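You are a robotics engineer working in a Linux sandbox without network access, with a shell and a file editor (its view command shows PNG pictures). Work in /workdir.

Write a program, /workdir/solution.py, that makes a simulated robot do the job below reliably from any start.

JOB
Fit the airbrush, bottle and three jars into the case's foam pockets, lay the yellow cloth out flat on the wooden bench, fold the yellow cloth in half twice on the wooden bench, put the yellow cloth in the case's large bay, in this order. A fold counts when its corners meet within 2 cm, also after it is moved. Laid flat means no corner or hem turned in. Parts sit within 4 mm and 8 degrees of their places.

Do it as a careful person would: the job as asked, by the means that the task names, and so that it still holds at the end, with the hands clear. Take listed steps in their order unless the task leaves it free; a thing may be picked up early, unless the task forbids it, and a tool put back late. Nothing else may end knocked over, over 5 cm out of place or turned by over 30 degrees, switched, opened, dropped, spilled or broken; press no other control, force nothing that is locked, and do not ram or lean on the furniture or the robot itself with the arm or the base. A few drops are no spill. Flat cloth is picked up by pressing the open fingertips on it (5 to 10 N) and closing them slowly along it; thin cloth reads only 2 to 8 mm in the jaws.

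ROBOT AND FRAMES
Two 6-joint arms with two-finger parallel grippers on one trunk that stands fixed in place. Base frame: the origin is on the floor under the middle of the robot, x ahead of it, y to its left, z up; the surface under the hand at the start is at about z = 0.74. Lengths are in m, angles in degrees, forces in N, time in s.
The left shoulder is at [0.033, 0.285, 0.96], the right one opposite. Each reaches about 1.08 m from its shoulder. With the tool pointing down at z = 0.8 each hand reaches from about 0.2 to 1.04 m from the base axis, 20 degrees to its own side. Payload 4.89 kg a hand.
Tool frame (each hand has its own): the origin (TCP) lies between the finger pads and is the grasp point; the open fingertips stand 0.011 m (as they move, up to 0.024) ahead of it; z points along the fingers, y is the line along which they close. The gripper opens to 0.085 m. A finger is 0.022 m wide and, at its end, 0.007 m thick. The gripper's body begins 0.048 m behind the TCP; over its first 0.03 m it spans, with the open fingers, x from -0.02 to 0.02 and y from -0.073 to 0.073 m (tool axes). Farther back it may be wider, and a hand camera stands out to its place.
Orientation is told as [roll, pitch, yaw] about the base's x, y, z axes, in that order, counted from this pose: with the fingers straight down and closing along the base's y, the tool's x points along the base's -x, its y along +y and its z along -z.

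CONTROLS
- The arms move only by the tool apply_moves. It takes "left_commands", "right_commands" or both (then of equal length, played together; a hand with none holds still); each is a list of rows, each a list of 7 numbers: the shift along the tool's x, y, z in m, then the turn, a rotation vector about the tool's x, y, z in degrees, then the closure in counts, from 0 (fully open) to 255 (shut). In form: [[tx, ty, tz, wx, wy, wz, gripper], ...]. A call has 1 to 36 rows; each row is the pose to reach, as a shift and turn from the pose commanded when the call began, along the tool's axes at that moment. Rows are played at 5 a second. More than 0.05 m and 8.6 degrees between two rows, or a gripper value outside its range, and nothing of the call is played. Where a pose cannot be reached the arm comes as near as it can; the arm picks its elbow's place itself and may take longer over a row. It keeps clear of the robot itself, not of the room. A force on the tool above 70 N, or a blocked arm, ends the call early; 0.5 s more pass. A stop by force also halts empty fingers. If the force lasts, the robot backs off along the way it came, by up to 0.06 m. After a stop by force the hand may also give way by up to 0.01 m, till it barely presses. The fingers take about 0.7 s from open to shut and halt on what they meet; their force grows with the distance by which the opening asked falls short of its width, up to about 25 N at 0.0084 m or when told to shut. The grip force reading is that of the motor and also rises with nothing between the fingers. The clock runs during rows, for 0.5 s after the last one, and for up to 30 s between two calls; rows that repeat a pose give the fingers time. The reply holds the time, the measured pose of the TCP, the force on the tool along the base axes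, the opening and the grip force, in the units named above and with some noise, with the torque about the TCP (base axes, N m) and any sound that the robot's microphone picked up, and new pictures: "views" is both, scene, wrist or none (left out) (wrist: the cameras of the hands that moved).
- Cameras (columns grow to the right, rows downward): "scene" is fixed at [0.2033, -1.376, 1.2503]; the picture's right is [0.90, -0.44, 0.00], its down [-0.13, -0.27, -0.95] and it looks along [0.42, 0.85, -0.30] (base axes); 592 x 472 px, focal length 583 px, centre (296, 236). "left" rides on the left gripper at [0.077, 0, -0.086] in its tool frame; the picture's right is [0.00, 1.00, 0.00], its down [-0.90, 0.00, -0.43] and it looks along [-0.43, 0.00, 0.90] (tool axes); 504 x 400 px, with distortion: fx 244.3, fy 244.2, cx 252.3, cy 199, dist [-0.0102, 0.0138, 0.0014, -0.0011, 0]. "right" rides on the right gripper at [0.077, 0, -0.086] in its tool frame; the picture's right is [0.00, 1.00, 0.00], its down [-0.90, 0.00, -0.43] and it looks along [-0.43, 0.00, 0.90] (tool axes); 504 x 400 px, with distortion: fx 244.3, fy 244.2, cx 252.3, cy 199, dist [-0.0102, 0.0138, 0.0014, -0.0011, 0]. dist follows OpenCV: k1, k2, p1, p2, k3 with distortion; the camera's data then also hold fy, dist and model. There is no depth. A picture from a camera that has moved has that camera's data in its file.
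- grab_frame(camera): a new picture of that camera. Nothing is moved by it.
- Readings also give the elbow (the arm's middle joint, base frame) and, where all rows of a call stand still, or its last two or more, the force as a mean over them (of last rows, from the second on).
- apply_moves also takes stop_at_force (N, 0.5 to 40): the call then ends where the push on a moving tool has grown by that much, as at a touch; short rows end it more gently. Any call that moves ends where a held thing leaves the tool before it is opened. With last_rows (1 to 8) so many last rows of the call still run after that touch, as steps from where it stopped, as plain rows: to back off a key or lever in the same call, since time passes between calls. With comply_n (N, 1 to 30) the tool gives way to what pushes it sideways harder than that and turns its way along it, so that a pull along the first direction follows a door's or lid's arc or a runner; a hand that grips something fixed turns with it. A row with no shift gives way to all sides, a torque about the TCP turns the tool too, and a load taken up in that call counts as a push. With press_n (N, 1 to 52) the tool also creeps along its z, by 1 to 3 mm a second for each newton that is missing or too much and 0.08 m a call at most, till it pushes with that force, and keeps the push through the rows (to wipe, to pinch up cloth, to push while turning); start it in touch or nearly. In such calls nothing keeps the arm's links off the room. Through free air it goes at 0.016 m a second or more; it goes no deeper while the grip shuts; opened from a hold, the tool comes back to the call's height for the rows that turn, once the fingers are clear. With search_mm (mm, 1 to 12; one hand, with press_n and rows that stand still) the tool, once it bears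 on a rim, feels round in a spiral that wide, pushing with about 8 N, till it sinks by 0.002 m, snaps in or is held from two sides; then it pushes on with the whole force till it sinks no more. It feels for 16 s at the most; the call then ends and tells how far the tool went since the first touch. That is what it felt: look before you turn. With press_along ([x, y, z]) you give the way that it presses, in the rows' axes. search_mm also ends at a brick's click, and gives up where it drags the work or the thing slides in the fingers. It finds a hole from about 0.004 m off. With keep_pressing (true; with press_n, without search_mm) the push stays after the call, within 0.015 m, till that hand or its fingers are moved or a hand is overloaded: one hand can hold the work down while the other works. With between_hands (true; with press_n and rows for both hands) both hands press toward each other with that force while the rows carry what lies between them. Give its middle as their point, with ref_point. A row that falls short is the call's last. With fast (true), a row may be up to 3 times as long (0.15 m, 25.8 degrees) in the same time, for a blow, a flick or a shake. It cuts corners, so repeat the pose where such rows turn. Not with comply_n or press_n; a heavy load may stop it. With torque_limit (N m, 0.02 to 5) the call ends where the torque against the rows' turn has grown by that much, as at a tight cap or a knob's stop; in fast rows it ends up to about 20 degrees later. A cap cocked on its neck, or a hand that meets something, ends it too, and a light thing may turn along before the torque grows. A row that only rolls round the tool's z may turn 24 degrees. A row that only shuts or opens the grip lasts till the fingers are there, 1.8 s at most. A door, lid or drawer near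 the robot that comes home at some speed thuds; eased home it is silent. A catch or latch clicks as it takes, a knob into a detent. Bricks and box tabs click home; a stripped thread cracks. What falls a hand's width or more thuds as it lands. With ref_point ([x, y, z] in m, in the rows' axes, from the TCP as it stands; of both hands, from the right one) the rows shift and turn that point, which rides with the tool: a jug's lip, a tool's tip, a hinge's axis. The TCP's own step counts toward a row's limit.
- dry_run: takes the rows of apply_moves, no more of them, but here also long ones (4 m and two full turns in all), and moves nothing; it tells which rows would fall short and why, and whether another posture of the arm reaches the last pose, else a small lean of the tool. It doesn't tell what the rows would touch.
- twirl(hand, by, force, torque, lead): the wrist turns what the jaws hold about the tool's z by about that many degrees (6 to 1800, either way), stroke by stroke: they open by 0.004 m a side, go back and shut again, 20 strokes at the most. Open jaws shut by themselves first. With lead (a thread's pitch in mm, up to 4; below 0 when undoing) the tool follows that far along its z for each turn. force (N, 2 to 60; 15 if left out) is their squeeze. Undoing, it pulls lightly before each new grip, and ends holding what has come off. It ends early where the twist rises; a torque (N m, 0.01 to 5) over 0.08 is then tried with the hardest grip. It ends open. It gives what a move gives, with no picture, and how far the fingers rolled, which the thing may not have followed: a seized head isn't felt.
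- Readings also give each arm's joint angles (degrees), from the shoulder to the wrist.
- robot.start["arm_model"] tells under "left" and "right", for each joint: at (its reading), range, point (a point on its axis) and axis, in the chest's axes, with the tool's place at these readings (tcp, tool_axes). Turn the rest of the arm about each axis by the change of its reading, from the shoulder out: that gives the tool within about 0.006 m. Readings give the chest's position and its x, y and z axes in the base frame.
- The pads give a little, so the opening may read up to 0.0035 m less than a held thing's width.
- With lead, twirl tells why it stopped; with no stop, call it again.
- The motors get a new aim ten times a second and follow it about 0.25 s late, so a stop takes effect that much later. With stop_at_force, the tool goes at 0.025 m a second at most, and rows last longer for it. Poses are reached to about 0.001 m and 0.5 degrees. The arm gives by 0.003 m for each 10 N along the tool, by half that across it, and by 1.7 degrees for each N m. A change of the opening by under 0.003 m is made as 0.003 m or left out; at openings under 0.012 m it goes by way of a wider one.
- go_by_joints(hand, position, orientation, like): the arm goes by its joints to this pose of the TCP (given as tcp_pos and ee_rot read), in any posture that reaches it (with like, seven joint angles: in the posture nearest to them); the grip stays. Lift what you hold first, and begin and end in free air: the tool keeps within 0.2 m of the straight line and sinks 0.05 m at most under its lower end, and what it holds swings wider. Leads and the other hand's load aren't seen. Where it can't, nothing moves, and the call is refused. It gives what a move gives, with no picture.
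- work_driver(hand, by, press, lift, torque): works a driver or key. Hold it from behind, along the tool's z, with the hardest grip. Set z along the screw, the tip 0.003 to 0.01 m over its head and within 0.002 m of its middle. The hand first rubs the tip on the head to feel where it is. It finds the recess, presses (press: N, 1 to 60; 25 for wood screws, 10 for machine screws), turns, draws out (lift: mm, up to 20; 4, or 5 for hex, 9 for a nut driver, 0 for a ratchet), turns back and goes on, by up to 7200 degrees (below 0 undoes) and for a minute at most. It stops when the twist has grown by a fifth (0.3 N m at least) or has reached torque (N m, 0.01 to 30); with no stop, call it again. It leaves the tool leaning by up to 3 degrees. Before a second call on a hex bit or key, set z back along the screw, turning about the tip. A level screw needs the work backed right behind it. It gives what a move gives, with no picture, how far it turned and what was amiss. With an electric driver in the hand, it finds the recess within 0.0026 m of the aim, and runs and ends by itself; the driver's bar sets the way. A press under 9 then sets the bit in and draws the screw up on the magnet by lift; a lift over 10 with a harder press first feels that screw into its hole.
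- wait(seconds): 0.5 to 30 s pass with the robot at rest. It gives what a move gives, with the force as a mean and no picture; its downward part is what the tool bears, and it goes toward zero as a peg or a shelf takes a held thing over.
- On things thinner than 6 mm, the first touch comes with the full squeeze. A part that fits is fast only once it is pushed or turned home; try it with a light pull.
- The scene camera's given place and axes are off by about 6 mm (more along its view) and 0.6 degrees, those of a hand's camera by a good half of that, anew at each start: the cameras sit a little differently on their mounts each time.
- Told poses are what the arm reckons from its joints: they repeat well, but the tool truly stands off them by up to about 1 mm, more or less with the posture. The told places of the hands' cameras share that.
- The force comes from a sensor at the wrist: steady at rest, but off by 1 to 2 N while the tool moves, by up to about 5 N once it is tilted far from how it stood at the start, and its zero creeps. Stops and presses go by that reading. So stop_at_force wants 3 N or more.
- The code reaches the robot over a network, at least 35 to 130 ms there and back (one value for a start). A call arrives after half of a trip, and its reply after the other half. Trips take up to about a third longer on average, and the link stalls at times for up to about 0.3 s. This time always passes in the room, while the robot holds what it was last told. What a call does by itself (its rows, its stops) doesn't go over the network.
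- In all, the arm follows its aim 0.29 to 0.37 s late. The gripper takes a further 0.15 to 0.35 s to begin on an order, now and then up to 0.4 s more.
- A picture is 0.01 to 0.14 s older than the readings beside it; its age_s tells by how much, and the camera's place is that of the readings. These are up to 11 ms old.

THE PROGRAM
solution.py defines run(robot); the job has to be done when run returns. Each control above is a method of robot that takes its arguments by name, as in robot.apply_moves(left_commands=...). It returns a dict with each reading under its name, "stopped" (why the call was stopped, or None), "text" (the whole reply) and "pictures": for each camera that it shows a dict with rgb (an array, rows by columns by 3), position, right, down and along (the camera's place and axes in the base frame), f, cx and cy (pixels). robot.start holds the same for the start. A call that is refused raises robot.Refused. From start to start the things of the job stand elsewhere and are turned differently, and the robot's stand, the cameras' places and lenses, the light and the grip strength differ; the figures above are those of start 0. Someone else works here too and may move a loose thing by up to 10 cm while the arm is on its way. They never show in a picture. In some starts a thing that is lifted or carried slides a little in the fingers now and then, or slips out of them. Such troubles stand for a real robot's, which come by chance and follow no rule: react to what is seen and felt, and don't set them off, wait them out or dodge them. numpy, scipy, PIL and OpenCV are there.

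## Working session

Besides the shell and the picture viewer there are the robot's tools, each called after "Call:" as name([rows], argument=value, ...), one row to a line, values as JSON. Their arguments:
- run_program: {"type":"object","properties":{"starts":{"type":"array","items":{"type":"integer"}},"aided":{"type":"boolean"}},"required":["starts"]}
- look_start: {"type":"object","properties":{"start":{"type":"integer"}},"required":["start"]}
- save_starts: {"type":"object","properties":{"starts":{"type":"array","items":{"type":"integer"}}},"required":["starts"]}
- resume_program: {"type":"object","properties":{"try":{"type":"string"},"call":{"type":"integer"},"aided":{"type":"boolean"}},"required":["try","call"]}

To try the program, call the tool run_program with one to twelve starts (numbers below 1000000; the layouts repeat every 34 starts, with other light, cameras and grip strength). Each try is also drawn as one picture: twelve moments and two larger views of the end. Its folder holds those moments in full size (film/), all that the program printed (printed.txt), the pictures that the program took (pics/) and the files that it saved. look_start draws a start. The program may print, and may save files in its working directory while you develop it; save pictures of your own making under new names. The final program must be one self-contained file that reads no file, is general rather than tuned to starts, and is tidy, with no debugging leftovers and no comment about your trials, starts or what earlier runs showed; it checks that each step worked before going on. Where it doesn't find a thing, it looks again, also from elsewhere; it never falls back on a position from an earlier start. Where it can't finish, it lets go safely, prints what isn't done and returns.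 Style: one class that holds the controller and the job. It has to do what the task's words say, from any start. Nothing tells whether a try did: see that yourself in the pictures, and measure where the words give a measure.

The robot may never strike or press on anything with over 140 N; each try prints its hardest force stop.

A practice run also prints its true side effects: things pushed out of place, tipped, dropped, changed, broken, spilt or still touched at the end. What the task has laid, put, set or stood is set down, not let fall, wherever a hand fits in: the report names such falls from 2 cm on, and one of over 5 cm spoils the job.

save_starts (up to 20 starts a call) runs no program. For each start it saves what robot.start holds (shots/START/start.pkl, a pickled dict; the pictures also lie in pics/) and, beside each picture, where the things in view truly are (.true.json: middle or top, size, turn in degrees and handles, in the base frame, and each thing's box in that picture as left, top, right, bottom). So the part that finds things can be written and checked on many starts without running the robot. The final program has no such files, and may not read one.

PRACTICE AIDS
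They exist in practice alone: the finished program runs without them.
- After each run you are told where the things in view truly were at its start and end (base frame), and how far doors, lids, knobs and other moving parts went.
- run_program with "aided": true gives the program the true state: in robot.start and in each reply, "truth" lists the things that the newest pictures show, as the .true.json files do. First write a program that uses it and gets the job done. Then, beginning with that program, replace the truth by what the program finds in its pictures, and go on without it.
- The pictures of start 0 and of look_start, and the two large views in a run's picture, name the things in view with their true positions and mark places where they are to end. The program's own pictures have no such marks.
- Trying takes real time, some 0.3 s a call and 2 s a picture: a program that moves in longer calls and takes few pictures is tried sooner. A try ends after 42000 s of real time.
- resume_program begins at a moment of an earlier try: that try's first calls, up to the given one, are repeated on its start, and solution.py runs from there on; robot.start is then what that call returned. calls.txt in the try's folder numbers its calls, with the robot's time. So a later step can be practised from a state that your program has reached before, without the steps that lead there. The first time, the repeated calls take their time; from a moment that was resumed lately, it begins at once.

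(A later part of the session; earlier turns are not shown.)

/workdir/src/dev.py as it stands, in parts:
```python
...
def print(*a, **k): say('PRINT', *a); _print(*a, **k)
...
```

View /workdir/v/a.png

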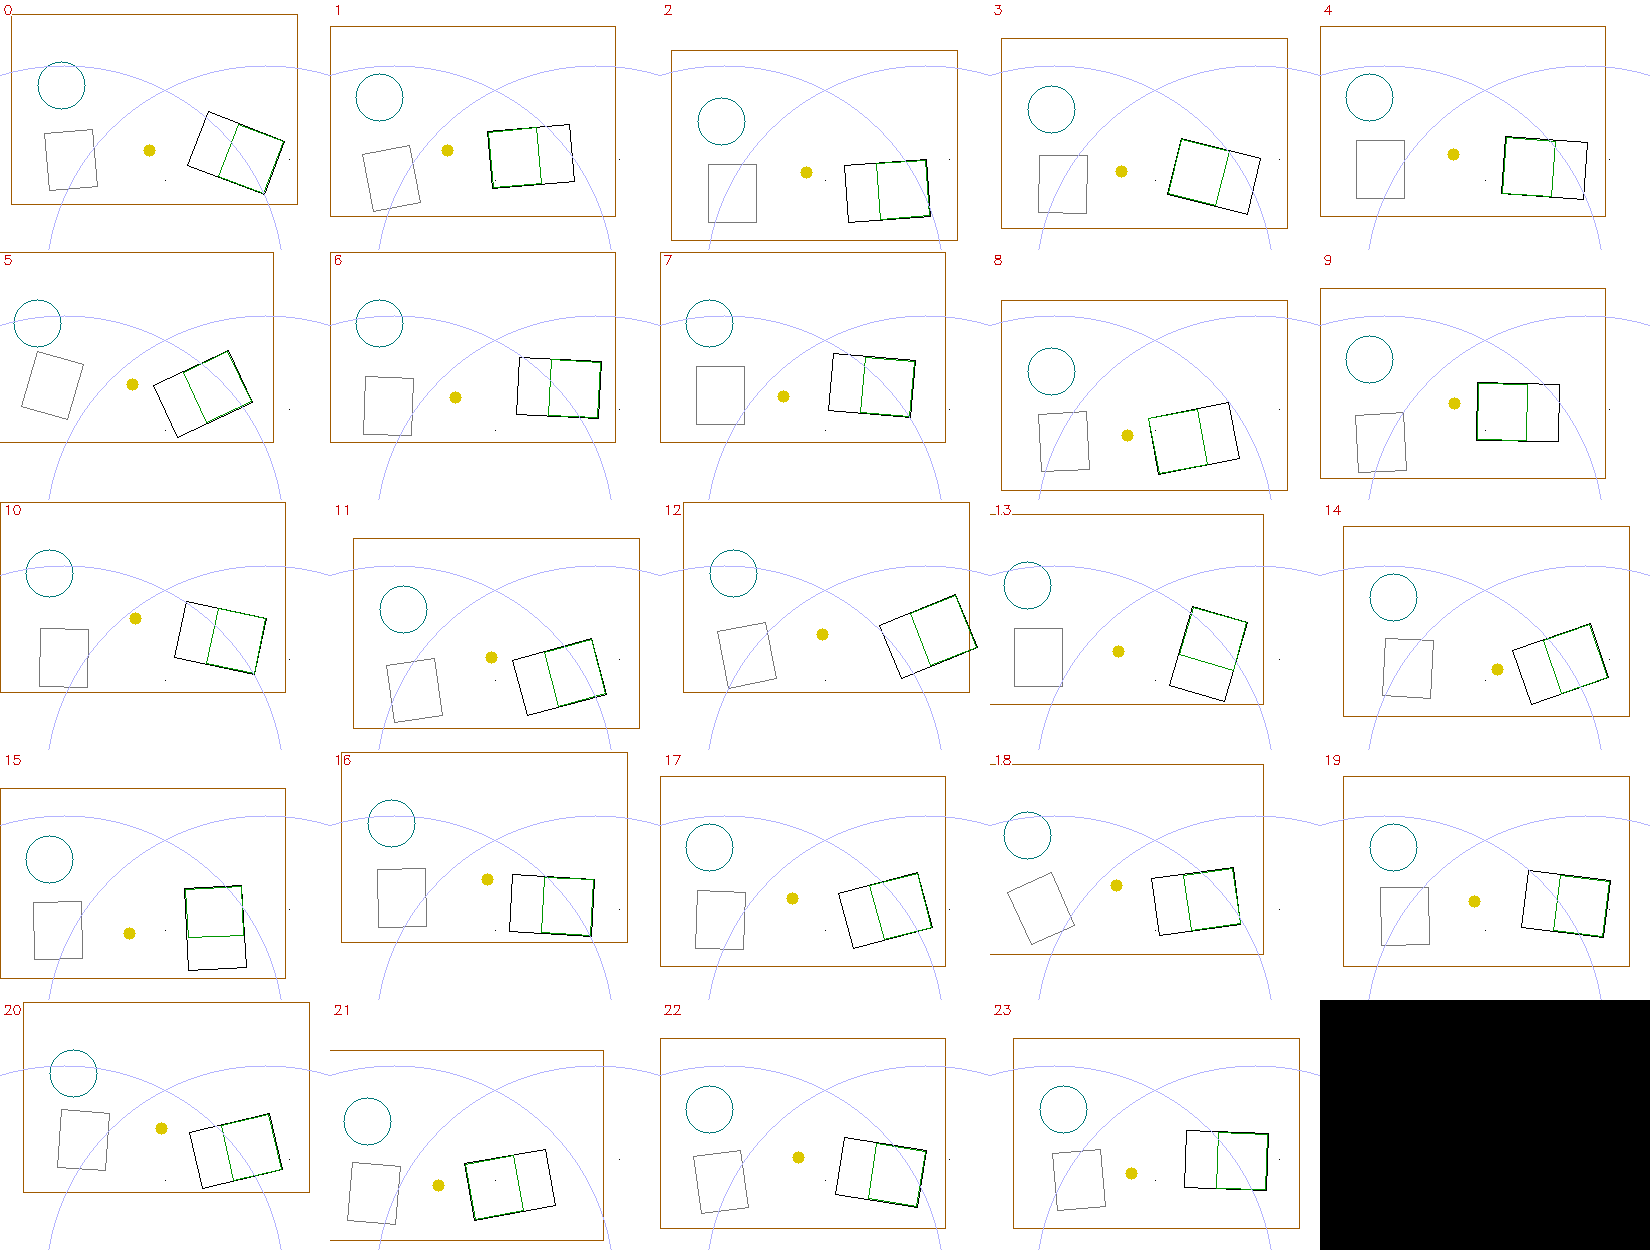

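```bash
cd /workdir; df -h . | tail -1; du -sh runs; ls runs/011_start1; ls runs/011_start1/pics | head -8; head -5 runs/011_start1/calls.txt | cut -c1-200; python3 - <<'E'
import pickle,cv2,numpy as np,glob
L=pickle.load(open('/workdir/runs/011_start1/log.pkl','rb'))
print([(e['call'],e['cam']) for e in L[:8]])
f=sorted(glob.glob('/workdir/runs/011_start1/pics/*.png')); print(len(f),len(L))
for g in f[:6]:
    im=cv2.imread(g)[...,::-1]; print(g[-20:],[k for k,e in enumerate(L[:10]) if e['pic']['rgb'].shape==im.shape and (e['pic']['rgb']==im).all()])
print({k:(v if k!='rgb' else 0) for k,v in L[0]['pic'].items()}); print(L[0]['reading'].keys())
E
sed -n 1,60p src/09_parts.py; grep -n "def part_box" -A12 src/09_parts.py
```

```text
/dev/vda        252G  4.2G   77G   6% /
2.6G	runs
calls.txt
dev.txt
film
film.png
log.pkl
pics
printed.txt
solution.py
000_left.json
000_left.png
000_right.json
000_right.png
000_scene.json
000_scene.png
003_left.json
003_left.png
1 1.7 s apply_moves
2 2.8 s wait
3 2.9 s grab_frame
4 4.0 s wait
5 4.1 s grab_frame
[(3, 'left'), (5, 'right'), (8, 'left'), (10, 'right'), (13, 'left'), (15, 'right'), (18, 'left'), (20, 'right')]
95 92
t1/pics/000_left.png []
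1/pics/000_right.png []
1/pics/000_scene.png []
t1/pics/003_left.png [0]
1/pics/005_right.png [1]
t1/pics/009_left.png [2]
{'position': array([0.6435, 0.3602, 1.1572]), 'right': array([-3.e-04,  1.e+00, -3.e-04]), 'down': array([9.029e-01, 4.000e-04, 4.300e-01]), 'along': array([ 4.300e-01, -2.000e-04, -9.029e-01]), 'f': 244.3, 'cx': 252.3, 'cy': 199.0, 'fy': 244.2, 'dist': array([-0.0102,  0.0138,  0.0014, -0.0011,  0.    ]), 'model': 'radial', 'age_s': 0.042, 'rgb': 0}
dict_keys(['stopped', 'clock', 'left_tcp_pos', 'left_ee_rot', 'left_ft_force', 'left_torque', 'left_gripper_width', 'left_grasp_force', 'left_joint angles', 'left_elbow', 'right_tcp_pos', 'right_ee_rot', 'right_ft_force', 'right_torque', 'right_gripper_width', 'right_grasp_force', 'right_joint angles', 'right_elbow', 'chest position', 'chest axes', "left joints allow a turn about the tool's z of", "right joints allow a turn about the tool's z of", 'left_mean force', 'right_mean force'])
def solid(origin, axis, *profile):
    """A body of revolution; each row of the profile gives a height and a radius, in mm, and the colour from there on."""
    axis = np.array(axis, float)
    first = unit(np.cross(axis, [0.3, 0.5, 0.8]))
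    return Record(origin=np.array(origin) / 1000, axes=np.column_stack([first, np.cross(axis, first), axis]),
                  profile=np.array([row[:2] for row in profile]) / 1000, colours=[row[2] for row in profile])


JAR = Record(name="jar", mark="dark", mark_at=np.array([0, 0, 0.042]), mark_size=0.024, radius=0.016, length=0.046,
             grip_at=np.array([0, 0, 0.02]), hang=0.048, solids=[
    solid((0, 0, 0), UP, (0, 0, "white"), (0, 13.5, "white"), (3, 16, "white"), (33, 16, "white"), (36, 15.3, "dark"),
          (45.2, 15.3, "dark"), (46, 14.5, "dark"), (46, 0, None))])
BOTTLE = Record(name="bottle", mark="blue", mark_at=np.array([0, 0, 0.078]), mark_size=0.02, radius=0.0195, length=0.084,
                grip_at=np.array([0, 0, 0.036]), hang=0.062, solids=[
    solid((0, 0, 0), UP, (0, 0, "white"), (0, 16.5, "white"), (3, 19.5, "label"), (55, 19.5, "white"), (68.5, 11, "blue"),
          (83.2, 11, "blue"), (84, 10.2, "blue"), (84, 0, None))])
AIRBRUSH = Record(name="airbrush", mark="red", mark_at=np.array([0.042, 0, 0]), mark_size=0.03, radius=0.007, length=0.15,
                  grip_at=np.array([0.022, 0, 0]), hang=0.032, solids=[
    solid((0, 0, 0), (1, 0, 0), (-75, 0, "chrome"), (-75, 2, "chrome"), (-52, 6.2, "chrome"), (14.5, 6.2, "red"), (35, 5.9, "red"),
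          (57, 4.6, "red"), (74, 2.6, "red"), (75, 0, None)),
    solid((-37.3, 0, 0), (0, 1, 0), (6, 3.3, "chrome"), (21, 7.2, "chrome"), (33, 7.2, "chrome"), (33, 0, None)),
    solid((-7.3, 0, 0), (0, -1, 0), (6, 4.8, "chrome"), (16, 4.8, "chrome"), (16, 7, "chrome"), (25.5, 7, "chrome"),
          (25.5, 3.7, "chrome"), (32, 3.7, "chrome"), (32, 0, None))])
KINDS = (AIRBRUSH, BOTTLE, JAR)
PLACES = [(AIRBRUSH, np.array([-0.005, -0.1296, POCKET_FLOOR + AIRBRUSH.radius]))] + [
    (JAR if k else BOTTLE, np.array([x, y, POCKET_FLOOR])) for k, (x, y, _) in enumerate(ROUND_POCKETS)]
RING = np.array([toward(a) for a in range(0, 360, 15)])


def part_outline(kind, eye):
    """The edges of a part that are seen from the eye, by colour: points, and ways that have the colour on their right."""
    found = []
    for body in kind.solids:
        e = body.axes.T @ (eye - body.origin)
        (h, r), runs = body.profile.T, np.diff(body.profile, axis=0)
        bands = runs / np.linalg.norm(runs, axis=1, keepdims=True)
        faces = bands[:, :1] * (RING @ e - r[:-1, None]) - bands[:, 1:] * (e[2] - h[:-1, None]) > 0
        edges = []
        for k, (up, out) in enumerate(bands):
            for end, other, sign in ((k, k - 1, 1), (k + 1, k + 1, -1)):
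                if 0 <= other < len(bands):
                    border = body.colours[other] != body.colours[k] and "label" not in (body.colours[other], body.colours[k])
                    ring = RING[faces[k] & (~faces[other] | border)][::1 if r[end] > 0.01 else 2]
                    edges.append((k, r[end] * ring + h[end] * UP, ring[:, [1, 0, 2]] * [-1, 1, 0], sign * (out * ring + up * UP)))
            cosine = (up * r[k] + out * (e[2] - h[k])) / max(up * norm(e[:2]), 1e-9)
            count = int(runs[k, 0] / 0.003)
            if count and abs(cosine) < 1:
                t = (np.arange(count)[:, None] + 0.5) / count
                for side in (1, -1):
                    ray = toward(heading(e) + side * np.degrees(np.arccos(cosine)))
                    edges.append((k, (r[k] + t * runs[k, 1]) * ray + (h[k] + t * runs[k, 0]) * UP,
                                  np.tile(out * ray + up * UP, (count, 1)), np.tile(out * UP - up * ray, (count, 1))))
        points, ways, inward = (np.vstack([edge[n] for edge in edges]) for n in (1, 2, 3))
        ways *= np.sign((np.cross(points - e, ways) * inward).sum(axis=1, keepdims=True))
        found.append((body.origin + points @ body.axes.T, ways @ body.axes.T,
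                      np.concatenate([np.full(len(edge[1]), body.colours[edge[0]], "U6") for edge in edges])))
    points, ways, colours = (np.concatenate(column) for column in zip(*found))
    sight = points[:, None] + np.arange(0.004, 0.08, 0.004)[:, None] * unit(eye - points.mean(axis=0))
    clear = np.ones(len(points), bool)
    for body in kind.solids:
172:def part_box(part):
173-    kind, middle = part.kind, middle_of(part)
174-    if kind is AIRBRUSH:
175-        return box_at(middle, heading(part.R[:, 0]), (kind.length, 0.066), middle[2] + kind.radius, 0.02)
176-    if lying(part):
177-        return box_at(middle, heading(part.R[:, 2]), (kind.length, 2 * kind.radius), middle[2] + kind.radius, 0.005)
178-    return box_at(middle, 0, (2 * kind.radius,) * 2, middle[2] + kind.length / 2, kind.radius)
179-
180-
181-def part_bodies(part):
182-    """A part as convex bodies, a little larger than it is."""
183-    return [part.p + (body.origin + np.vstack([(r + 0.002) * RING + h * UP for h, r in body.profile]) @ body.axes.T) @ part.R.T
184-            for body in part.kind.solids]
```

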